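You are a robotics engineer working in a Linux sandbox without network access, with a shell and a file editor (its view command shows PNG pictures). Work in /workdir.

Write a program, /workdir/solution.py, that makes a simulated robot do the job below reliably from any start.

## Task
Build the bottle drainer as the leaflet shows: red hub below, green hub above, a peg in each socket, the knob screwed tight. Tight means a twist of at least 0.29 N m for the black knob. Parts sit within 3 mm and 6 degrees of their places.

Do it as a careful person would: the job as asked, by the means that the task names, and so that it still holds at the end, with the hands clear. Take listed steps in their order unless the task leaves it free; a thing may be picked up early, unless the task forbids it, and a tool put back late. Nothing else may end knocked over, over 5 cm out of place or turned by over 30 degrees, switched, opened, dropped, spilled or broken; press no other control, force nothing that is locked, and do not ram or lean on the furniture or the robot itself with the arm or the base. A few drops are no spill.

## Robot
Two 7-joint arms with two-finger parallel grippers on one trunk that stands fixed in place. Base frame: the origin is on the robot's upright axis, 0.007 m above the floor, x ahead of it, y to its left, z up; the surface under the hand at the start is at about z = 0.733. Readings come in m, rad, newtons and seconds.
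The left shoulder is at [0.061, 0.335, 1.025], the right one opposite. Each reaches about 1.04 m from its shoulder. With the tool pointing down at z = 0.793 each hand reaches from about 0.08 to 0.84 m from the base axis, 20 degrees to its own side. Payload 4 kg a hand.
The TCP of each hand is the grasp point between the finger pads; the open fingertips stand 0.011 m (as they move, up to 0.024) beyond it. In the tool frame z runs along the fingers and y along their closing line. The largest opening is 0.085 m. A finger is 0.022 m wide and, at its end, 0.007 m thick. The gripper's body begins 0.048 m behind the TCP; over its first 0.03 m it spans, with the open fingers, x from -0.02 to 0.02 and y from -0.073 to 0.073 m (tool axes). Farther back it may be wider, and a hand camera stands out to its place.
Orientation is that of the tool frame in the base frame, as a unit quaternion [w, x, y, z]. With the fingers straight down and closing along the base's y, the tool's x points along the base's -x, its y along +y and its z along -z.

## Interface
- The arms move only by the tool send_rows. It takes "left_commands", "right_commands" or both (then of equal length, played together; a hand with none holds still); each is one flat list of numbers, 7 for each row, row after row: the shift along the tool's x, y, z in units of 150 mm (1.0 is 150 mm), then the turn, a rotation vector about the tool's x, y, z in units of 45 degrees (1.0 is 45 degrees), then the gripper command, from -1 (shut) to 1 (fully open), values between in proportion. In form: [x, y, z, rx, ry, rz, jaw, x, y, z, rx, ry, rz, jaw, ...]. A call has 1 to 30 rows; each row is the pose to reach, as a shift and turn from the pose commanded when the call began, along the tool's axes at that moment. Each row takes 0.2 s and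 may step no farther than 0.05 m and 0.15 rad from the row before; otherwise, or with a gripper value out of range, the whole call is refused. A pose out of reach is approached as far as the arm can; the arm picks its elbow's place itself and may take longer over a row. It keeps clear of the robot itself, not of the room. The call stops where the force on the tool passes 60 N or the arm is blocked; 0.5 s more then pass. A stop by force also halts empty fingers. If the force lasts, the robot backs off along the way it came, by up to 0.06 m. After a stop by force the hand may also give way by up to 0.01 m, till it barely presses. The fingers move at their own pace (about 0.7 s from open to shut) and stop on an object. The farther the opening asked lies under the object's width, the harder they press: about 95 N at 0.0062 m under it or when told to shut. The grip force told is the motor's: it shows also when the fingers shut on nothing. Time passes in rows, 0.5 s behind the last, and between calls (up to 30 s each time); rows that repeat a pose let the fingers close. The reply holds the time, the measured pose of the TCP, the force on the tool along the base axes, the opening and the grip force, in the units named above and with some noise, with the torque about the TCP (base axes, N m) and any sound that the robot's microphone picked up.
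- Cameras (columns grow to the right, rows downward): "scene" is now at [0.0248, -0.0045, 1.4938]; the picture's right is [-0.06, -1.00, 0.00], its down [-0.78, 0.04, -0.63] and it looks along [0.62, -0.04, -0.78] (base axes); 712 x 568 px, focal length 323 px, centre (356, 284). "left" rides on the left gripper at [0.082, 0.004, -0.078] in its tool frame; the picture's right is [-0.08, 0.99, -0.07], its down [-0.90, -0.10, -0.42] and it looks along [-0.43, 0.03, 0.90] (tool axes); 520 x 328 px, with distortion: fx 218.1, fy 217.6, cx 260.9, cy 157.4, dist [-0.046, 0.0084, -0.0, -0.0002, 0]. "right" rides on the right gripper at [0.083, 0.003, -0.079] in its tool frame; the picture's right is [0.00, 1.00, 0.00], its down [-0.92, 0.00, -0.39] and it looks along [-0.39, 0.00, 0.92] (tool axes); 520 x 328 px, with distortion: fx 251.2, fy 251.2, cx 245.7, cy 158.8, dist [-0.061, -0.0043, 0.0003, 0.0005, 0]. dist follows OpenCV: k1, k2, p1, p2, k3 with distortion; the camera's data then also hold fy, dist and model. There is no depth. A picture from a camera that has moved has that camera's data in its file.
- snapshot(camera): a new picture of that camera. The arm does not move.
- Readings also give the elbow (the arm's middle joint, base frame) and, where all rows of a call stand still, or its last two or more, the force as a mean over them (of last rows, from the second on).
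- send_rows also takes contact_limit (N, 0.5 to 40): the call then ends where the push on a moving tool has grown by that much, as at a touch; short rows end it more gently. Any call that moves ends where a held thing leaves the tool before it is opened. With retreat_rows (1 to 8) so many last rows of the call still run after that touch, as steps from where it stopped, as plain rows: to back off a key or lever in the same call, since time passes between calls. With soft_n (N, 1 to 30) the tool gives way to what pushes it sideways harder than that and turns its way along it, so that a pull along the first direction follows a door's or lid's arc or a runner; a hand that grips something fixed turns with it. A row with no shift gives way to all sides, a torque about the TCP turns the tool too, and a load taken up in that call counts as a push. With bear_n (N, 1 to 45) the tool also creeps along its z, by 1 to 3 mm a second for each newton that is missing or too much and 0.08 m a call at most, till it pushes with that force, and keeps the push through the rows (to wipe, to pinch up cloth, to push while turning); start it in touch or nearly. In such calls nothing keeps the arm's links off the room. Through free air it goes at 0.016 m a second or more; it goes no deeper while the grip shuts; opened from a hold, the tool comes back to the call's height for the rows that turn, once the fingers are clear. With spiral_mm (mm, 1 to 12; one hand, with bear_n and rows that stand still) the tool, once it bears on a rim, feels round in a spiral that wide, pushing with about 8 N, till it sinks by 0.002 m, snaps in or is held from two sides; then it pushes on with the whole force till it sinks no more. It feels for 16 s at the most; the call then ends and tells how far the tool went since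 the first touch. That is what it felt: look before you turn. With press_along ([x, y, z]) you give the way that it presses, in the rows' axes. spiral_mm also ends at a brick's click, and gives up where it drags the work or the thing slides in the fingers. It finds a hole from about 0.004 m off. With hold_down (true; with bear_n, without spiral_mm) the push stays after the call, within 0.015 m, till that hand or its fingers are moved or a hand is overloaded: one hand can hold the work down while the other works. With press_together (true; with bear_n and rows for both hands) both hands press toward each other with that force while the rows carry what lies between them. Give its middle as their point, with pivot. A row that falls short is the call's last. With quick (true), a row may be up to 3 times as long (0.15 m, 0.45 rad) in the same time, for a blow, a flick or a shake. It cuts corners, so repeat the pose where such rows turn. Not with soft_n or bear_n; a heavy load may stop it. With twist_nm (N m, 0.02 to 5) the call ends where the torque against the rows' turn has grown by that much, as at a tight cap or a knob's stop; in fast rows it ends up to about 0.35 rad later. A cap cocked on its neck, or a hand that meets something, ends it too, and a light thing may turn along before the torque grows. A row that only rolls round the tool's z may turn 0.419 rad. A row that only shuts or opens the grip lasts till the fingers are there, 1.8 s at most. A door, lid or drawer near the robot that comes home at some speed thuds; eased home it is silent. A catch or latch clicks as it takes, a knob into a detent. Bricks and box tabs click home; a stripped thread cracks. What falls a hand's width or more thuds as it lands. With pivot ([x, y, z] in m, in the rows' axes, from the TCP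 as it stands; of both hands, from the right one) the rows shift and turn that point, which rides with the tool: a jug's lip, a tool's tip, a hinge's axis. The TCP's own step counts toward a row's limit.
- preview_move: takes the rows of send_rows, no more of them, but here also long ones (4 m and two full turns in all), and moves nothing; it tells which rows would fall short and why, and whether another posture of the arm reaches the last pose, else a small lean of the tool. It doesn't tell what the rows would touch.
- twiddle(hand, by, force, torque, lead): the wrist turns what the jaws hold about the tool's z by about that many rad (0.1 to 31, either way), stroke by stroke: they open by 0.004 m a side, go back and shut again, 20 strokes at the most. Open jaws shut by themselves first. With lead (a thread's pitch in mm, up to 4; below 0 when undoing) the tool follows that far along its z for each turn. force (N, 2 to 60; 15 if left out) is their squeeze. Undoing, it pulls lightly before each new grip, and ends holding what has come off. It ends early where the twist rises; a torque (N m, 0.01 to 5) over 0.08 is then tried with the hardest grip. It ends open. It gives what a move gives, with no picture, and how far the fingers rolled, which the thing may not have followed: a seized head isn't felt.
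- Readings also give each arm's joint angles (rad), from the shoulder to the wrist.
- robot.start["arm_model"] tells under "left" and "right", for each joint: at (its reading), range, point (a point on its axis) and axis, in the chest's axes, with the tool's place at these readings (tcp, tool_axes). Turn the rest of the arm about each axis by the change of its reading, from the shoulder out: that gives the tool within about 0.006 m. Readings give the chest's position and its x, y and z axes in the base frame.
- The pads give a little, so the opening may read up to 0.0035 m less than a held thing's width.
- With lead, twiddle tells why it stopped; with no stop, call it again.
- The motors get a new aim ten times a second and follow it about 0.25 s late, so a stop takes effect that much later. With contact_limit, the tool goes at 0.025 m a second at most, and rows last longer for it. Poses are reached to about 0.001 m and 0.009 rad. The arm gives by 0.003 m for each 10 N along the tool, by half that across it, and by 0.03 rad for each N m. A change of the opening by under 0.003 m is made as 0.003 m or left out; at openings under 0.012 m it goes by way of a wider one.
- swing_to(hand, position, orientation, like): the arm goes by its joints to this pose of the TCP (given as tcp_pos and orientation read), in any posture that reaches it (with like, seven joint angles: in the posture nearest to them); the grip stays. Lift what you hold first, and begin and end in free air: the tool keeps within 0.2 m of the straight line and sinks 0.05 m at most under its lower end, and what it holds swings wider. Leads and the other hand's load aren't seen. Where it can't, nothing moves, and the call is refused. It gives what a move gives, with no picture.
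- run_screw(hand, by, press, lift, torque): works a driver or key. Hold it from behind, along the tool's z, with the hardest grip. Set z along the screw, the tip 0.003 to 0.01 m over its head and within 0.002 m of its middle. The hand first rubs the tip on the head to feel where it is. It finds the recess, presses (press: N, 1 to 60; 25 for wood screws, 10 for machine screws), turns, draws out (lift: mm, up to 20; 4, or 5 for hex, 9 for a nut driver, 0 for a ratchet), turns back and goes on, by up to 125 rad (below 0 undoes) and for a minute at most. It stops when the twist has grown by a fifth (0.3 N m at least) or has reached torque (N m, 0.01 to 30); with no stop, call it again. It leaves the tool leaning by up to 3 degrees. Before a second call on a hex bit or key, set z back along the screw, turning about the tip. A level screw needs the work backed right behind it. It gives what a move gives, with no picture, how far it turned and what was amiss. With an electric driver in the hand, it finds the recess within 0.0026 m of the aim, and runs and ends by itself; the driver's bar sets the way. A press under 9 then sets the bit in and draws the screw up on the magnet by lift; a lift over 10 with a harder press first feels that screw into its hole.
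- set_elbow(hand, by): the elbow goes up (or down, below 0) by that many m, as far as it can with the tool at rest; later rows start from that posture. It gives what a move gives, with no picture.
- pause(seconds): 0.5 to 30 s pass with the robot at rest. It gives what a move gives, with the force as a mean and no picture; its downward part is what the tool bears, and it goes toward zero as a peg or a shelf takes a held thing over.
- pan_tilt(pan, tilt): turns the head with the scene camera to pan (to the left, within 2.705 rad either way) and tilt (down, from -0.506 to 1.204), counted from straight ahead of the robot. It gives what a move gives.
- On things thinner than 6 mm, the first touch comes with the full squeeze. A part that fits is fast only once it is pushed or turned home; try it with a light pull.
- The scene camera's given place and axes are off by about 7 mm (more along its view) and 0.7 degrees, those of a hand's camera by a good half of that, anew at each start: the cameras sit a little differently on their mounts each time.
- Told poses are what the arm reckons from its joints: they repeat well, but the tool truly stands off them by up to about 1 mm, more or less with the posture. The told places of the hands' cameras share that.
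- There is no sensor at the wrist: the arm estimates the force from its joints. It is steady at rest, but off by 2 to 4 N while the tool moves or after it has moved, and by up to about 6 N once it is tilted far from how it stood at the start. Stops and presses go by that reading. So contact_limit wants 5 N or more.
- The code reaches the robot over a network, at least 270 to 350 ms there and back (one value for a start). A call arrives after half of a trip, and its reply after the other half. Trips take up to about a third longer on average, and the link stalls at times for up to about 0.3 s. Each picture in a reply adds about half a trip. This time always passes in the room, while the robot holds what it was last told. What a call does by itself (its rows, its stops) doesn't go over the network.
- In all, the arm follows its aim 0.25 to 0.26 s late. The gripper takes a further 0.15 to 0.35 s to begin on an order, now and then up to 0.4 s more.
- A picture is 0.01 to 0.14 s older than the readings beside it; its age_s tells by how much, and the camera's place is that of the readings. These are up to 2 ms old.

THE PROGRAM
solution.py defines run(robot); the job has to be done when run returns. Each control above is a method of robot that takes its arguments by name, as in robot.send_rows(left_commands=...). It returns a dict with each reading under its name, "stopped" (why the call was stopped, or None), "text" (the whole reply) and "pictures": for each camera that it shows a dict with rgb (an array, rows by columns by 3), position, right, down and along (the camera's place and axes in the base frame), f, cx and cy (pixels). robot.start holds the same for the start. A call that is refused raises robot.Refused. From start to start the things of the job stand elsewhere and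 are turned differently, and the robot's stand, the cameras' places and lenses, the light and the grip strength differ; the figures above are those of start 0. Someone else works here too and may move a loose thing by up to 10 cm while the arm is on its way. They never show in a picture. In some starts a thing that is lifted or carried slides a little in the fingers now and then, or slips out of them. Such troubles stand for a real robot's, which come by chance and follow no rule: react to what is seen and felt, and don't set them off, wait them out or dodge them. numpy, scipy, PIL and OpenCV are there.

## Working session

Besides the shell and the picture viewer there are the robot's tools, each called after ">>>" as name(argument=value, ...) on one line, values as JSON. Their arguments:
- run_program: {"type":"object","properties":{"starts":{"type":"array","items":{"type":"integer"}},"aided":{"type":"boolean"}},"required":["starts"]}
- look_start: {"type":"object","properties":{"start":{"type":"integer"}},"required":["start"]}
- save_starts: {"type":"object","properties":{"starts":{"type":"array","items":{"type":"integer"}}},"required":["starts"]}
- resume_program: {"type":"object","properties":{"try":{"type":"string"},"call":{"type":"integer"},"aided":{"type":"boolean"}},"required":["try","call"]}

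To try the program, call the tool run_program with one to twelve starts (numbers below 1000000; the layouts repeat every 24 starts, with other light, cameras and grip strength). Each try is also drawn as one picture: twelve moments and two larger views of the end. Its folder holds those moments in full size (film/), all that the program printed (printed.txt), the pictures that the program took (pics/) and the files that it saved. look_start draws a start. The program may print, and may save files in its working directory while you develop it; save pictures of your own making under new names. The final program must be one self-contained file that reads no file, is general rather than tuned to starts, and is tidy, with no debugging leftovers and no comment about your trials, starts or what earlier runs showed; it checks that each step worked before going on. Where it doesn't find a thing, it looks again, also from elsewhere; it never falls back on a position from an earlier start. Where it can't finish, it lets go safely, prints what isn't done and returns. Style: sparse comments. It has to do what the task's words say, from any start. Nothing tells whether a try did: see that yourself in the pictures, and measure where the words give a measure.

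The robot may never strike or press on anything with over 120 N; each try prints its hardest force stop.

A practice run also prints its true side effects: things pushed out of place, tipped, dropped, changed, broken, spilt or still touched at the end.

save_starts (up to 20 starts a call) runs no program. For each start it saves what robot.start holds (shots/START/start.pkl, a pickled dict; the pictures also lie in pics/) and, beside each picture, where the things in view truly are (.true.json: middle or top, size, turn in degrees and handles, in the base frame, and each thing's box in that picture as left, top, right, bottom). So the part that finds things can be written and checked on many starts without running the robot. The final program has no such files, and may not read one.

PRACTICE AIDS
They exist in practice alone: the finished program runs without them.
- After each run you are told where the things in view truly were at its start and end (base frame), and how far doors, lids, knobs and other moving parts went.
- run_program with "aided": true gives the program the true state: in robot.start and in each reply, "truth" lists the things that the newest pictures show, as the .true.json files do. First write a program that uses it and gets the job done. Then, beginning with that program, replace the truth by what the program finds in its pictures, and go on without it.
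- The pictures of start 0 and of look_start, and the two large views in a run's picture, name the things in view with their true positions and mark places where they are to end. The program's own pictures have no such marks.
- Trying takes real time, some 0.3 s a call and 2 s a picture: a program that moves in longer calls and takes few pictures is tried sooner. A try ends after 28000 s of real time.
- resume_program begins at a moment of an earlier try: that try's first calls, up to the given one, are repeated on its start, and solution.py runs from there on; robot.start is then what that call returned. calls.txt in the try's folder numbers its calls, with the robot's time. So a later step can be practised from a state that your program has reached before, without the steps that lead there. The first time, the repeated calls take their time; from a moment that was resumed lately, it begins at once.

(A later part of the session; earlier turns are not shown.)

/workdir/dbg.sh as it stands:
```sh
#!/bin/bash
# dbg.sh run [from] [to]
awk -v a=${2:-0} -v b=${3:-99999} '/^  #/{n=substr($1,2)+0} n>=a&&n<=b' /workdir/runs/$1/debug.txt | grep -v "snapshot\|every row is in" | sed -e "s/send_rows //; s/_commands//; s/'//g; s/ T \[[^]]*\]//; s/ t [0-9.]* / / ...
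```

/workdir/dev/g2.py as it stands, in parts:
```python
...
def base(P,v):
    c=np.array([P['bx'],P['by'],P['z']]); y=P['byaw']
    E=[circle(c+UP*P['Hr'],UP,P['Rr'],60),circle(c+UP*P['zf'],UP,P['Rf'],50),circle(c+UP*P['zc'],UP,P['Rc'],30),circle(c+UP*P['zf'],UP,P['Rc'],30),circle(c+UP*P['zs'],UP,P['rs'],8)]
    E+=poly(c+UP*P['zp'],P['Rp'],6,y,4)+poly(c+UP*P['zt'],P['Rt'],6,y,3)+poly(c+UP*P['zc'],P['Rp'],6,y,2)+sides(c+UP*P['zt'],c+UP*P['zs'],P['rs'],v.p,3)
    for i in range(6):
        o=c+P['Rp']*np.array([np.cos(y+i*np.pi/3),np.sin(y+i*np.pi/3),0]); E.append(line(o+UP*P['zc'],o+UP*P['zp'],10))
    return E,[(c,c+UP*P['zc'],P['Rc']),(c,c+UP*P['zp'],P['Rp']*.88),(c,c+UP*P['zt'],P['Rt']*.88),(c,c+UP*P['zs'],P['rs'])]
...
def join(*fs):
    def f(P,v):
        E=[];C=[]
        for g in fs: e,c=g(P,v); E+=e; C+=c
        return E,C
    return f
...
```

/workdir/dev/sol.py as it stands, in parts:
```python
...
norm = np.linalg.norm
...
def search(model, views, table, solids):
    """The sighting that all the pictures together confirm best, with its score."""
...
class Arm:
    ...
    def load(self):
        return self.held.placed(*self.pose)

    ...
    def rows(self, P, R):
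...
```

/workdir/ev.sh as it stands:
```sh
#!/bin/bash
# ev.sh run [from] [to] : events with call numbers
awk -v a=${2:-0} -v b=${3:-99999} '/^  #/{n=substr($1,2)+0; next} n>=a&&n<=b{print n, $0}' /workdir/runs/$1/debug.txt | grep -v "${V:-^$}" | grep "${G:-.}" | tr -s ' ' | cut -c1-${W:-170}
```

```bash
cd /workdir && G="TURNED\|SNAG\|TRACK base\|LOCATED" W=150 ./ev.sh 022_start136 440 540 | sed 's/tilt 0.0.0//' | head -28; cat > dev/s4.py <<'E'
import pickle,glob,os,re,numpy as np
from scipy.spatial.transform import Rotation as Ro
out=[]
for d in sorted(glob.glob('/workdir/runs/02[02]*')):
    L=pickle.load(open(d+'/log.pkl','rb')); n=0
    for l in open(d+'/debug.txt'):
        m=re.match(r'  #(\d+)',l)
        if m: n=int(m[1])
        m=re.match(r'GRASP (\w+ hub) (\w+)',l)
        if m:
            h=m[2]; t=[x for x in L[n+1][2]['truth'] if x['name']==m[1]][0]; W=[]
            for nm,kw,r in L[n+5:n+40]:
                if nm=='send_rows' and h+'_commands' in kw:
                    if kw[h+'_commands'][6]>-1: break
                    W.append(r[h+'_width']); F=r[h+'_grasp_force']
            R=Ro.from_quat(np.roll(L[n+5][2][h+'_orientation'],-1)).as_matrix()
            out.append((int(round((np.degrees(np.arctan2(R[1,1],R[0,1]))-t['yaw']+3)%60-3)),m[1][0],t['tilt'],int(np.degrees(np.arccos(-R[2,2]))),d[-3:],round(1e3*W[0],1),round(1e3*W[-1],1),int(F)))
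print('; '.join(' '.join(map(str,o)) for o in sorted(out)))
E
python dev/s4.py
```

```text
443 TURNED 1.62 False h -6.1
445 TRACK base True ag 0.76 vis 0.76 d [ 0.1 -0.1 0.2] r [-0. 0. -0.1] | base err [0.5 0.1 0.7]  dyaw -6.3
451 TURNED 1.62 False h -5.8
453 TRACK base True ag 0.79 vis 0.76 d [ 0.1 0.1 -0. ] r [-0. 0. 0.] | base err [0.6 0.2 0.7]  dyaw -6.3
459 TURNED 1.62 False h -6.2
461 TRACK base True ag 0.80 vis 0.75 d [-0.2 0.1 -0.3] r [-0. 0. -0.] | base err [0.4 0.3 0.4]  dyaw -6.3
467 TURNED 1.62 False h -6.3
469 TRACK base True ag 0.81 vis 0.77 d [ 0.1 -0.4 -0.1] r [-0. 0. 0.] | base err [ 0.5 -0.1 0.3]  dyaw -6.3
475 TURNED 1.62 False h -7.2
477 TRACK base True ag 0.80 vis 0.76 d [-0. 0.1 0.1] r [-0. 0. -0.] | base err [0.5 0. 0.4]  dyaw -6.3
483 TURNED 1.62 False h -6.4
485 TRACK base True ag 0.79 vis 0.77 d [-0. -0.2 -0. ] r [-0. 0. -0.] | base err [ 0.5 -0.1 0.4]  dyaw -6.3
491 TURNED 1.62 False h -7.0
493 TRACK base True ag 0.80 vis 0.77 d [-0.2 0.2 -0.1] r [-0. 0. -0.] | base err [0.3 0.1 0.3]  dyaw -6.3
499 TURNED 1.37 True h -7.1
501 TRACK base False ag 0.17 vis 0.75 d [0. 0. 0.] r [0. 0. 0.] | base err [-0.7 -1.9 0.3]  dyaw 6.7
507 TURNED 0.04 True h -7.1
518 TRACK base False ag 0.26 vis 2.80 d [0. 0. 0.] r [0. 0. 0.] | base err [0.3 0.1 0.3]  dyaw 7.7
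518 SNAG the base isn't where it should be
527 LOCATED None False base err [ 0. -0.4 -0.1]  dyaw -6.8
537 TRACK base True ag 0.70 vis 2.95 d [-0.4 0.1 -0.7] r [-0. -0. 0.] | base err [-0.3 -0.4 -0.9]  dyaw -6.7
537 TRACK base True ag 0.69 vis 2.95 d [ 0. -0. -0.1] r [-0. -0. -0.] | peg err [-1.4 0.1 -0.1] tilt 42.7/43
537 TRACK base True ag 0.69 vis 2.95 d [ 0. -0. -0.] r [-0. -0. 0.] | peg err [-0.4 0. 0. ] tilt 42.4/42
537 TRACK base True ag 0.69 vis 2.96 d [-0. -0. -0.] r [-0. -0. -0.] | peg err [-0.6 -0.4 -0.3] tilt 42.8/43
537 TRACK base True ag 0.69 vis 2.96 d [ 0. -0. -0.] r [-0. -0. 0.] | peg err [-1. -0.8 -0.2] tilt 42.7/43
537 TRACK base True ag 0.70 vis 2.96 d [-0. -0. -0.] r [-0. -0. 0.] | peg err [-0.6 -1.5 -0.5] tilt 42.9/43
537 TRACK base True ag 0.70 vis 2.96 d [ 0. -0. -0.] r [-0. -0. 0.] | peg err [0.1 0. 0.2] tilt 42.5/43
537 TRACK base True ag 0.70 vis 2.96 d [0. 0. 0.] r [-0. -0. 0.] | peg err [-1.5 0. 0.4] tilt 42.4/43
-1 g 0 14 117 40.0 40.0 93; -1 g 0 15 127 42.0 42.0 57; -1 g 0 15 130 41.0 41.0 32; -1 g 0 15 136 39.3 38.7 76; -1 g 0 29 118 39.9 39.9 89; -1 r 0 48 125 41.3 41.3 39; -1 r 0 54 124 42.2 42.2 93; 0 g 0 0 120 42.5 42.5 85; 0 g 0 0 129 40.3 40.3 53; 0 g 0 0 139 40.4 40.4 88; 0 g 0 14 114 42.9 42.9 43; 0 g 0 14 119 39.5 39.5 32; 0 g 0 14 125 40.8 40.8 39; 0 g 0 14 133 40.5 40.5 84; 0 g 0 15 116 40.5 40.5 76; 0 g 0 15 123 40.4 40.4 62; 0 g 0 15 124 42.2 42.2 93; 0 g 0 15 126 41.3 41.3 88; 0 g 0 15 128 41.1 0.0 47; 0 g 0 29 121 42.4 42.4 37; 0 g 0 29 122 39.2 39.2 30; 0 g 0 29 132 40.5 40.5 91; 0 g 0 41 131 38.8 38.8 93; 0 g 0 47 135 42.0 42.0 49; 0 g 0 48 134 39.1 39.1 39; 0 r 0 41 117 40.0 40.0 90; 0 r 0 41 130 41.0 41.0 31; 0 r 0 42 128 41.1 41.1 76; 0 r 0 47 114 42.9 42.9 43; 0 r 0 47 114 42.9 42.9 44; 0 r 0 47 116 40.5 40.5 79; 0 r 0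 47 122 39.2 39.2 30; 0 r 0 47 123 40.4 40.4 62; 0 r 0 47 126 41.3 41.3 88; 0 r 0 47 131 38.8 38.8 89; 0 r 0 47 132 40.5 40.5 91; 0 r 0 47 134 39.1 39.1 39; 0 r 0 47 135 42.0 42.0 48; 0 r 0 47 139 40.0 40.0 87; 0 r 0 48 119 39.5 39.5 33; 0 r 0 48 121 42.4 42.4 36; 0 r 0 48 129 40.3 40.3 55; 1 g 0 30 137 40.4 40.4 96; 1 r 0 47 133 40.5 40.5 86; 1 r 0 48 127 42.0 42.0 57; 15 r 0 47 118 44.6 44.6 90; 15 r 0 47 136 43.2 43.2 73; 23 g 118 50 128 45.5 41.1 73; 30 r 0 47 120 49.3 48.7 81; 45 r 0 48 137 44.8 44.8 91
```

```bash
cd /workdir && G="BALKED" ./ev.sh 022_start129; n=$(G="BALKED" ./ev.sh 022_start129 | head -1 | cut -d' ' -f1); W=170 ./dbg.sh 022_start129 $((n-12)) $((n+32)) | grep -v "^  #.*} p.*w 0.08"
```

```text
317 BALKED peg green hub [0. 0.] h -14.7
338 BALKED peg green hub [0. 0.] h 26.3
HOLD  phi 20 ag 0.81 vis 0.78 d [-0.3  0.   0.1] r [-0.  -0.2  0. ] | peg err [0.5 1.6 0.5] tilt 0.2/0
  #307 {right: 9} p [0.3962,-0.124,0.9884] F [1.2,2.4,-0.7] w 0.011 55.3 
HOLD  phi 20 ag 0.59 vis 0.75 d [-0.7 -0.2  0.6] r [ 0.1 -0.3 -0. ] | peg err [-0.4  1.   1.1] tilt 40.0/40
TRACK base True ag 0.77 vis 0.77 d [ 2.4 -0.1  0.4] r [ 0.  -0.  -0.1] | green hub err [ 0.2  0.8 -0.2] tilt 0.4/0 dyaw 0.3
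  #309 {right: 1,contact_limit: 12} p [0.401,-0.1201,0.9836] F [0.2,1.4,-0.9] w 0.011 54.8 
  #310 {right: 1,contact_limit: 12} p [0.4047,-0.1161,0.9779] F [1.7,1.9,-1.7] w 0.011 54.4 
  #311 {right: 4,contact_limit: 8} p [0.4084,-0.1117,0.9718] F [0.2,2.9,-1.4] w 0.011 54.9 ["stopped in row 2 (right hand): TOUCH
  #312 {right: 4,contact_limit: 8} p [0.4093,-0.1104,0.9694] F [0.7,2.5,-2.1] w 0.011 54.6 ["stopped in row 2 (right hand): TOUCH
  #313 {right: 3,contact_limit: 8} p [0.4102,-0.1096,0.9674] F [0.7,2.2,-1.1] w 0.011 54.4 ["stopped in row 2 (right hand): TOUCH
  #314 {right: 3,contact_limit: 8} p [0.4119,-0.107,0.9644] F [0.7,2.1,-1.3] w 0.011 54.4 ["stopped in row 2 (right hand): TOUCH
  #315 {right: 3,contact_limit: 8} p [0.4199,-0.096,0.9467] F [0.6,1.7,-0.9] w 0.011 55.0 
  #316 {right: 1,contact_limit: 8} p [0.4216,-0.094,0.9432] F [0.1,2.9,-2.6] w 0.011 54.5 
  #317 {right: 1,contact_limit: 8} p [0.4248,-0.0905,0.9405] F [-0.5,3.1,-2.1] w 0.011 54.2 
BALKED peg green hub [0. 0.] h -14.7
  #318 {right: 5} p [0.3986,-0.1231,0.9886] F [0.2,1.8,-2.9] w 0.011 54.2 
MOVED drainer base [0.475,-0.025,0.847] [0.488,-0.01,0.847] -159.0 -155.0
HOLD SLID phi 19 ag 0.71 vis 0.75 d [-0.6  0.   1. ] r [-0.  -0.4  0. ] | peg err [0.4 0.9 0.5] tilt 39.8/38
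  #320 {right: 3} p [0.3862,-0.1385,1.0111] F [0.8,1.5,-0.6] w 0.011 54.7 
  #322 {right: 9} p [0.4696,-0.1409,1.1649] F [0.4,1.7,-0.6] w 0.011 55.1 
  #325 {left: 25} p [0.537,-0.0098,1.0952] F [6.2,-1.5,-2.2] w 0.0304 0.0 
  #328 {left: 20} p [0.5547,-0.0155,1.1021] F [4.8,-2.4,-0.4] w 0.0304 0.1 
  #331 {left: 26} p [0.2845,0.766,1.0846] F [0.5,0.9,-0.1] w 0.0304 0.2 
MEASURED d [-1.6  0.3  1.1] r [-0.2 -1.3  0.1] | peg err [ 0.6  1.2 -0.7] tilt 17.8/18
  #333 {right: 6} p [0.3982,-0.1247,0.9892] F [0.5,1.9,-2.6] w 0.011 54.9 
TRACK base True ag 0.77 vis 0.80 d [13.6 15.7  0.3] r [ 0.  -0.   2.9] | green hub err [ 0.8 -0.5  0.2] tilt 0.4/0 dyaw 0.1
  #335 {right: 3,contact_limit: 12} p [0.4192,-0.1092,0.9853] F [0.3,2.1,-2.1] w 0.011 55.1 
  #336 {right: 1,contact_limit: 12} p [0.4213,-0.1047,0.9783] F [-0.1,3.2,-2.8] w 0.011 54.4 
  #337 {right: 4,contact_limit: 8} p [0.4247,-0.0999,0.9726] F [-0.1,2.8,-1.6] w 0.011 54.5 ["stopped in row 2 (right hand): TOUCH
  #338 {right: 4,contact_limit: 8} p [0.4247,-0.1002,0.9721] F [0.0,2.3,-1.3] w 0.011 55.3 ["stopped in row 2 (right hand): TOUCH
BALKED peg green hub [0. 0.] h 26.3
  #339 {right: 2} p [0.4169,-0.1121,0.9896] F [0.5,2.6,-2.5] w 0.011 54.7 
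MOVED drainer base [0.488,-0.01,0.847] [0.491,-0.006,0.847] -155.0 -154.0
HOLD SLID phi 18 ag 0.61 vis 0.76 d [ 0.1 -0.2  0.8] r [ 0.1 -0.2 -0. ] | peg err [1.3 0.5 0.4] tilt 40.6/39
  #341 {right: 3} p [0.4059,-0.128,1.0123] F [0.2,3.0,-1.8] w 0.011 54.8 
  #343 {right: 5} p [0.4705,-0.1397,1.1647] F [0.2,0.5,0.4] w 0.011 55.0 
  #346 {left: 25} p [0.5324,-0.0026,1.1182] F [5.4,-1.4,-0.9] w 0.0304 0.0 
  #349 {left: 18} p [0.5273,-0.0025,1.1411] F [5.4,-1.2,-1.7] w 0.0304 0.0 
```

```bash
cd /workdir && for s in 131 133 137; do n=$(G="onto the stud" ./ev.sh 022_start$s | head -1 | cut -d' ' -f1); echo == $s; W=200 ./dbg.sh 022_start$s $((n-9)) $((n)) | sed 's/ r \[[^]]*\]//; s/\["stopped in//'; G="STUD\|INSERTED knob" ./ev.sh 022_start$s; done
```

```text
== 131
TRACK knob True ag 0.76 vis 1.92 d [ 0.3 -0.1 -0.1] | knob err [-0.7 -0.2 -0.9] tilt 0.0/0 dyaw -0.7
  #363 {right: 1} p [0.8028,-0.222,0.7816] F [0.6,-2.5,1.7] w 0.0384 81.3 
  #364 {right: 4} p [0.7935,-0.2226,0.8209] F [1.9,-1.2,-0.5] w 0.0384 81.3 
HOLD  phi -20 ag 0.53 vis 0.87 d [0. 0. 0.] | knob err [-1.  -0.5  0.4] tilt 0.3/0 dyaw -0.7
  #367 {right: 12} p [0.6643,-0.0138,0.9995] F [1.8,-1.4,1.7] w 0.0384 81.1 
TRACK base True ag 0.71 vis 0.68 d [0.6 1.5 0.1] | base err [0.3 0.1 0.1] tilt 0.0/0 dyaw -2.0
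  #369 {right: 1} p [0.6669,-0.0195,0.9947] F [1.5,-0.5,0.9] w 0.0384 81.2 
  #370 {right: 3,contact_limit: 8} p [0.6672,-0.0199,0.9771] F [1.5,-2.2,8.5] w 0.0384 81.1 
  #371 {right: 2} p [0.6671,-0.0201,1.0036] F [0.9,-1.0,0.7] w 0.0384 80.5 
SNAG the knob doesnt go onto the stud
374 INSERTED knob table h -0.2
394 INSERTED knob base h -1.5
394 STUD d [ 0.1 -0. -0.7] r [0. 0. 0.] h -1.5 base err [ 0.3 -0. 0.1] tilt 0.0/0 dyaw -1.9
== 133
  #350 {right: 13} p [0.5813,0.0919,1.0075] F [0.0,-1.2,0.7] w 0.0401 76.4 
TRACK base True ag 0.76 vis 0.76 d [ 0.3 -0.7  0.2] | base err [ 0.4 -1.3 -1.3] tilt 0.0/0 dyaw 0.5
  #352 {right: 2} p [0.5874,0.085,1.0012] F [0.0,1.7,1.1] w 0.0401 76.7 
  #353 {right: 3,contact_limit: 8} p [0.588,0.0852,0.9836] F [-0.7,-0.5,1.0] w 0.0401 76.1  row 3 (right hand): TOUCH
  #354 {right: 1} p [0.5876,0.0852,0.9916] F [0.3,0.0,-0.4] w 0.0401 76.3 
  #355 {right: 1} p [0.5821,0.091,0.9898] F [0.4,0.2,1.7] w 0.0401 76.5 
  #356 {right: 2,contact_limit: 8} p [0.5827,0.0918,0.9831] F [-0.2,-0.8,1.5] w 0.0401 76.3  row 2 (right hand): TOUCH
  #357 {right: 1,contact_limit: 8} p [0.5823,0.0911,0.9829] F [-0.5,0.4,3.3] w 0.0401 76.9  row 1 (right hand): TOUCH
BALKED knob base  h 2.5
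  #358 {right: 1,bear_n: 8,spiral_mm: 5,press_along: [-0.17,-0.0,0.99]} p [0.5878,0.088,0.9831] F [0.3,4.6,8.0] w 0.0401 76.0 [the right tool went since the first touch: [0.0054,-0.0033,0.0001]]
  #359 {right: 2} p [0.5878,0.0851,1.0078] F [0.1,1.2,-0.9] w 0.0401 75.9 
SNAG the knob doesnt go onto the stud
362 INSERTED knob table h -0.1
386 INSERTED knob base h 1.4
386 STUD d [-0. 0. -0.3] r [0. 0. 0.] h 1.4 base err [ 0.5 -0.2 -1.4] tilt 0.0/0 dyaw 0.4
== 137
TRACK knob True ag 0.81 vis 1.93 d [-0.  -0.1 -0. ] | knob err [ 0.4 -0.3 -1.1] tilt 0.0/0 dyaw -0.6
  #367 {left: 1} p [0.5939,-0.2079,0.7748] F [-2.6,-0.1,-1.0] w 0.04 83.9 
  #368 {left: 4} p [0.5886,-0.2001,0.813] F [-2.1,-1.5,-2.3] w 0.04 83.6 
HOLD  phi -20 ag 0.71 vis 1.00 d [0. 0. 0.] | knob err [ 0.1  0.5 -0.9] tilt 0.0/0 dyaw -0.6
  #371 {left: 13} p [0.6176,0.1085,0.9994] F [-0.7,0.1,-1.0] w 0.04 83.5 
TRACK base True ag 0.69 vis 0.69 d [0.1 0.  0. ] | base err [-0.1 -0.9 -0.5] tilt 0.0/0 dyaw 0.1
  #373 {left: 1} p [0.615,0.1017,0.9946] F [-1.7,-0.9,-1.3] w 0.04 83.5 
  #374 {left: 3,contact_limit: 8} p [0.6151,0.1014,0.9769] F [-2.7,-0.1,5.5] w 0.04 83.2 
  #375 {left: 2} p [0.6149,0.1006,1.0033] F [-1.9,-0.2,-0.5] w 0.04 83.4 
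SNAG the knob doesnt go onto the stud
378 INSERTED knob table h -0.5
398 INSERTED knob base h -0.3
398 STUD d [ 0.1 0. -0.6] r [0. 0. 0.] h -0.3 base err [ 0.1 -0.2 -0.5] tilt 0.0/0 dyaw 0.1
```

```bash
cd /workdir && cat > dev/s5.py <<'E'
import pickle,glob,os,re,sys,numpy as np
from scipy.spatial.transform import Rotation as Ro
out=[]
for d in sorted(glob.glob('/workdir/runs/'+sys.argv[1])):
    L=pickle.load(open(d+'/log.pkl','rb')); n=0
    for l in open(d+'/debug.txt'):
        m=re.match(r'  #(\d+)',l)
        if m: n=int(m[1])
        m=re.match(r'(BALKED|INSERTED) knob base.* h (\S+)',l)
        if m:
            h='left' if 'left_commands' in L[n][1] else 'right'
            k=max(i for i in range(n) if L[i][0]=='snapshot'); T={x['name']:x for x in L[k][2]['truth']}
            pose=lambda i:(np.array(L[i][2][h+'_tcp_pos']),Ro.from_quat(np.roll(L[i][2][h+'_orientation'],-1)).as_matrix())
            (p0,R0),(p1,R1)=pose(k-1),pose(n)
            e=p1+R1@R0.T@(np.array(T['black knob']['centre'])-[0,0,.017]-p0)-T['drainer base']['centre']
            y=R1[:2,1]; out.append((round(1e3*np.linalg.norm(e[:2]),1),np.round(1e3*np.array([np.cross(y,e[:2]),e[:2]@y]),1).tolist(),'h',float(m[2]),'true z %.1f'%(1e3*(e[2]+.017-T['black knob']['size'][2]/2-T['drainer base']['size'][2]/2)),'tilt',T['black knob']['tilt'],d[-3:]))
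print('\n'.join(' '.join(map(str,o)) for o in sorted(out)))
E
python -W ignore dev/s5.py '02[012]*'
```

```text
0.1 [-0.1, 0.0] h -1.3 true z -4.3 tilt 0 128
0.2 [-0.2, 0.1] h -0.2 true z -4.1 tilt 0 114
0.2 [-0.1, 0.1] h -1.3 true z -4.6 tilt 0 123
0.2 [0.2, 0.1] h 0.9 true z -2.9 tilt 0 124
0.5 [0.3, -0.4] h 0.1 true z -4.9 tilt 0 116
0.6 [0.1, -0.6] h -0.1 true z -3.9 tilt 0 132
0.6 [0.3, -0.5] h 1.6 true z -1.0 tilt 0 122
0.7 [-0.6, -0.5] h -0.3 true z -4.3 tilt 0 137
0.7 [0.3, -0.7] h -1.4 true z -4.6 tilt 0 119
0.8 [-0.2, -0.8] h -0.9 true z -4.2 tilt 0 130
0.8 [0.7, 0.3] h 0.4 true z -2.6 tilt 0 136
0.9 [-0.5, 0.7] h -0.6 true z -3.3 tilt 0 121
0.9 [-0.3, -0.8] h 1.0 true z -2.4 tilt 0 129
1.0 [-0.0, -1.0] h -0.7 true z -3.3 tilt 0 127
1.0 [1.0, -0.3] h 2.2 true z -0.4 tilt 0 135
1.1 [0.1, 1.1] h 1.4 true z -2.7 tilt 0 133
1.3 [-0.2, 1.3] h -1.7 true z -3.6 tilt 0 118
1.3 [-0.1, 1.3] h 2.5 true z -1.1 tilt 2 133
1.5 [1.4, -0.4] h 2.7 true z -0.8 tilt 3 120
1.6 [-0.5, 1.5] h -1.5 true z -5.9 tilt 0 131
2.1 [1.9, 0.9] h 3.3 true z 0.4 tilt 0 126
2.2 [2.1, -0.7] h 3.2 true z -0.3 tilt 0 125
2.4 [2.0, -1.4] h 3.0 true z -0.3 tilt 0 139
2.4 [2.2, 1.0] h 3.2 true z -0.2 tilt 0 117
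2.6 [2.4, 0.9] h 3.2 true z -0.9 tilt 0 121
```

```bash
cd /workdir && sed -n 60,100p dev/util.py; G="TURNED\|HOLD.*knob" W=60 ./ev.sh 022_start135 | awk 'NR<5 || NR>55'; grep -n "^def disc" -A8 src/10_geometry.py; V="TRACK block" W=140 ./ev.sh 022_start134 255 335 | sed 's/ r \[[^]]*\]//' | tail -32
```

```text
                d=lambda t:t and (t.name,t.p,t.R,t.scale,job.things.index(t.seat.host) if t.seat and t.seat.host in job.things else None)
                out[i]=dict(things=[d(t) for t in job.things],held={a.hand:d(a.held) for a in job.arms},fix={n:c.fix.copy() for n,c in job.link.cameras.items()},table=job.table)
        job=G['Job'](Replay(L,on))
        try: job.build()
        except BaseException as e: print('replay ended',repr(e))
        pickle.dump(out,open(f,'wb'))
    return L,pickle.load(open(f,'rb'))
def job_at(L,S,i):
    job=Job(Replay(L)); s=S[i]; mk=lambda d:d and Thing(d[0],SHAPES[d[0]],*d[1:4])
    job.things=[mk(d) for d in s['things']]; job.table=s['table']; job.clutter=[]
    for t,d in zip(job.things,s['things']):
        if d[4] is not None: h=job.things[d[4]]; t.seat=min((q for q in h.seats if q.takes is t.shape),key=lambda q:norm(h.point(q.p)-t.p))
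    job.base=job.things[0]
    for a in job.arms: a.held=mk(s['held'][a.hand])
    for n,c in job.link.cameras.items(): c.fix=s['fix'][n]
    job.link.readings=[r for _,_,r in L[:i] if isinstance(r,dict) and 'left_tcp_pos' in r][-1]
    for a in job.arms: a.aim=a.pose
    c=L[i][1]['camera']; v=View(job.link.cameras[c],L[i][2]['pictures'][c],job.link.readings); v.truth=L[i][2].get('truth')
    return job,v
TN={'base':('drainer base',30),'red hub':('red hub',0),'green hub':('green hub',30),'knob':('black knob',0),'peg':('white peg',0)}
def terr(t,truth):
    T=[x for x in truth or [] if x['name']==TN[t.name][0]]
    if not T: return np.full(3,np.nan),np.nan,np.nan
    x=min(T,key=lambda x:norm(x['centre']-t.middle))
    return 1e3*(t.middle-x['centre']),np.degrees(angle_between(t.axis,UP))-x['tilt'],np.degrees(wrap(np.arctan2(t.R[1,0],t.R[0,0])-rad(x['yaw']+TN[t.name][1]),t.shape.period)) if t.shape.period else 0
345 HOLD phi 20 ag 0.61 vis 1.00 d [0. 0. 0.] r [0. 0. 0.] |
356 TURNED 0.61 False h 1.1
364 TURNED 0.79 False h 0.3
372 TURNED 0.87 False h -0.3
788 TURNED 0.79 False h -8.9
796 TURNED 0.79 False h -8.0
804 TURNED 0.79 False h -8.5
812 TURNED 0.76 True h -10.0
820 TURNED 0.01 True h -8.1
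255 HOLD phi 60 ag 0.67 vis 0.76 d [ 0. -0. -0.] | peg err [ 0.2 -0.2 0.1] tilt 39.9/40
267 MEASURED d [-0.1 0.5 0.5] | peg err [ 0.1 -0.8 0.5] tilt 59.9/60
270 TRACK base True ag 0.27 vis 0.07 d [0. 0. 0.] | green hub err [-0.8 1.2 0. ] tilt 0.5/0 dyaw -0.5
276 BALKED peg green hub [0. 0.] h 20.6
277 MOVED drainer base [0.723, -0.022, 0.843] [0.716, -0.026, 0.843] -1.0 -1.0
278 HOLD phi 60 ag 0.70 vis 0.73 d [ 0.1 -0.5 -0. ] | peg err [-0.6 0. -0.3] tilt 40.2/40
278 TRACK base True ag 0.16 vis 0.07 d [0. 0. 0.] | green hub err [6.2 5.2 0. ] tilt 0.5/0 dyaw -0.5
283 BALKED peg green hub [0.003 0. ] h 17.8
285 HOLD phi 60 ag 0.62 vis 0.75 d [-0. -0.1 0.1] | peg err [-0.5 0.1 -0.8] tilt 40.1/40
285 TRACK base True ag 0.14 vis 0.07 d [0. 0. 0.] | green hub err [10.2 7.2 0. ] tilt 0.5/0 dyaw -0.5
289 BALKED peg green hub [-0.003 0. ] h 17.4
291 HOLD phi 60 ag 0.74 vis 0.73 d [-0. 0. 0.] | peg err [ 0.1 -0.4 -0.4] tilt 39.9/40
291 TRACK base True ag 0.19 vis 0.08 d [0. 0. 0.] | green hub err [10.2 7.2 0. ] tilt 0.5/0 dyaw -1.5
297 INSERTED peg green hub [0. 0.0025] h -11.2
300 TRACK base True ag 0.60 vis 0.43 d [-12.3 -6.2 0.3] | peg err [-7.3 29.7 80.8] tilt 42.3/43
311 SNAG the peg isn't where it should be
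314 FIND peg 1 0.00 None
317 FIND peg 2 0.54 peg err [251.4 425. -49.3] tilt 74.8/0
325 FIND peg 3 0.56 peg err [263.5 422.3 -60.2] tilt 90.0/0
325 LOCATED None False peg err [263.5 422.3 -60.2] tilt 90.0/0
326 DRAGGED False
326 SNAG no way found to bring the peg to its place
327 DRAGGED False
327 SNAG no way found to bring the peg to its place
328 DRAGGED False
328 SNAG no way found to bring the peg to its place
329 DRAGGED False
329 SNAG no way found to bring the peg to its place
```

```bash
cd /workdir && cat > dev/s6.py <<'E'
import glob,re,sys,collections,numpy as np
C=collections.Counter(); H=[]; rows=[]; V=[]
for d in sorted(glob.glob('/workdir/runs/'+sys.argv[1])):
    P=[]
    for l in open(d+'/debug.txt'):
        m=re.match(r'HOLD.*phi (\S+)',l)
        if m: phi=int(m[1])
        m=re.match(r'TRACK base.*vis (\S+)',l)
        if m: vis=float(m[1])
        if l.startswith('  #'):
            if "'contact_limit': 8" in l: P.append((np.array(eval(re.search(r' p (\[.*?\])',l)[1])),'stopped' in l))
            else: P=[]
        m=re.match(r'(BALKED|INSERTED) (peg|\w+ hub) (\w+ hub|base).* h (\S+)',l)
        if m:
            hs=[round(float(m[4])+1e3*np.linalg.norm(p-P[-1][0])) for p,s in P if s]; n=sum(h>6 for h in hs)
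            C[m[1],m[2][-3:],n]+=1
            if m[2]=='peg' and '[0. 0.]' in l: V.append((vis,phi,m[1]=='BALKED'))
            if m[1]=='INSERTED':
                H.append(float(m[4]))
                if n: rows.append((d[-3:],m[2],hs))
print(sorted(C.items())); print(np.sort(H)[:8],np.sort(H)[-8:]); print(rows)
V=np.array(V)
for a,b in((0,.15),(.15,.3),(.3,.5),(.5,.7),(.7,2)):
    k=(V[:,0]>=a)&(V[:,0]<b); print(a,b,k.sum(),V[k,2].sum(),sorted(collections.Counter(np.round(V[k,1],-1).astype(int).tolist()).items()))
E
python dev/s6.py '02[02]*'; W=150 ./dbg.sh 022_start134 250 253;  W=150 ./dbg.sh 022_start134 271 276; grep -n "^def disc" -A8 src/*.py
```

```text
[(('BALKED', 'hub', 2), 3), (('BALKED', 'peg', 2), 13), (('BALKED', 'peg', 3), 1), (('BALKED', 'peg', 4), 2), (('INSERTED', 'hub', 0), 46), (('INSERTED', 'hub', 1), 1), (('INSERTED', 'hub', 6), 1), (('INSERTED', 'peg', 0), 281), (('INSERTED', 'peg', 1), 3)]
[-11.2  -2.1  -2.1  -1.9  -1.9  -1.9  -1.8  -1.7] [1.3 1.4 1.4 1.5 1.5 1.7 1.8 4.4]
[('117', 'red hub', [116, 113, 96, 26, 25, 13, 4, 1]), ('127', 'red hub', [22, 1]), ('127', 'peg', [28, -1]), ('134', 'peg', [25]), ('134', 'peg', [17])]
0 0.15 11 4.0 [(50, 6), (60, 4), (70, 1)]
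0.15 0.3 16 1.0 [(40, 1), (50, 11), (60, 3), (70, 1)]
0.3 0.5 37 2.0 [(-30, 1), (20, 2), (30, 5), (40, 15), (50, 14)]
0.5 0.7 49 1.0 [(-30, 1), (-20, 1), (-10, 1), (0, 1), (10, 5), (20, 12), (30, 20), (40, 7), (50, 1)]
0.7 2 177 2.0 [(-20, 2), (-10, 6), (0, 15), (10, 93), (20, 51), (30, 9), (40, 1)]
  #250 {left: 1,contact_limit: 12} p [0.8233,0.0345,0.9749] F [0.5,2.5,0.4] w 0.0108 38.7 
  #251 {left: 1,contact_limit: 12} p [0.8183,0.0324,0.9689] F [-0.2,1.4,0.6] w 0.0108 39.1 
  #252 {left: 4,contact_limit: 8} p [0.8129,0.0296,0.9629] F [1.0,2.2,0.5] w 0.0108 38.8 ["stopped in row 3 (left hand): TOUCH
  #253 {left: 4,contact_limit: 8} p [0.8132,0.0309,0.9621] F [1.2,2.2,2.1] w 0.0108 38.7 ["stopped in row 2 (left hand): TOUCH
BALKED peg green hub [0. 0.] h 25.8
  #271 {left: 1,contact_limit: 12} p [0.8237,0.0342,0.9756] F [0.6,1.6,0.0] w 0.0108 38.8 
  #272 {left: 1,contact_limit: 12} p [0.8186,0.0324,0.9691] F [0.6,2.3,1.8] w 0.0108 38.8 
  #273 {left: 4,contact_limit: 8} p [0.8133,0.0298,0.9634] F [0.2,1.3,1.5] w 0.0108 38.9 ["stopped in row 3 (left hand): TOUCH
  #274 {left: 4,contact_limit: 8} p [0.8123,0.0296,0.9596] F [1.2,1.9,0.9] w 0.0108 39.3 ["stopped in row 3 (left hand): TOUCH
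  #275 {left: 3,contact_limit: 8} p [0.8109,0.0288,0.9582] F [0.5,-0.2,0.3] w 0.0108 38.6 ["stopped in row 2 (left hand): TOUCH
  #276 {left: 3,contact_limit: 8} p [0.8108,0.0288,0.9582] F [0.4,2.6,1.8] w 0.0108 38.8 ["stopped in row 2 (left hand): TOUCH
BALKED peg green hub [0. 0.] h 20.6
src/30_vision.py:233:def disc(radius, step, u=X, v=Y):
src/30_vision.py-234-    """Grid points within a disc, the nearest first."""
src/30_vision.py-235-    n = int(radius / step + 0.5)
src/30_vision.py-236-    grid = np.array(sorted(product(range(-n, n + 1), repeat=2), key=lambda g: g[0] ** 2 + g[1] ** 2))
src/30_vision.py-237-    return grid[norm(grid, axis=1) <= n + 0.5] * step @ np.array([u, v])
src/30_vision.py-238-
src/30_vision.py-239-
src/30_vision.py-240-def calibrate(views, things, reaches):
src/30_vision.py-241-    """Adjusts the camera mounts, the table height, the parts' size and their places together."""
```

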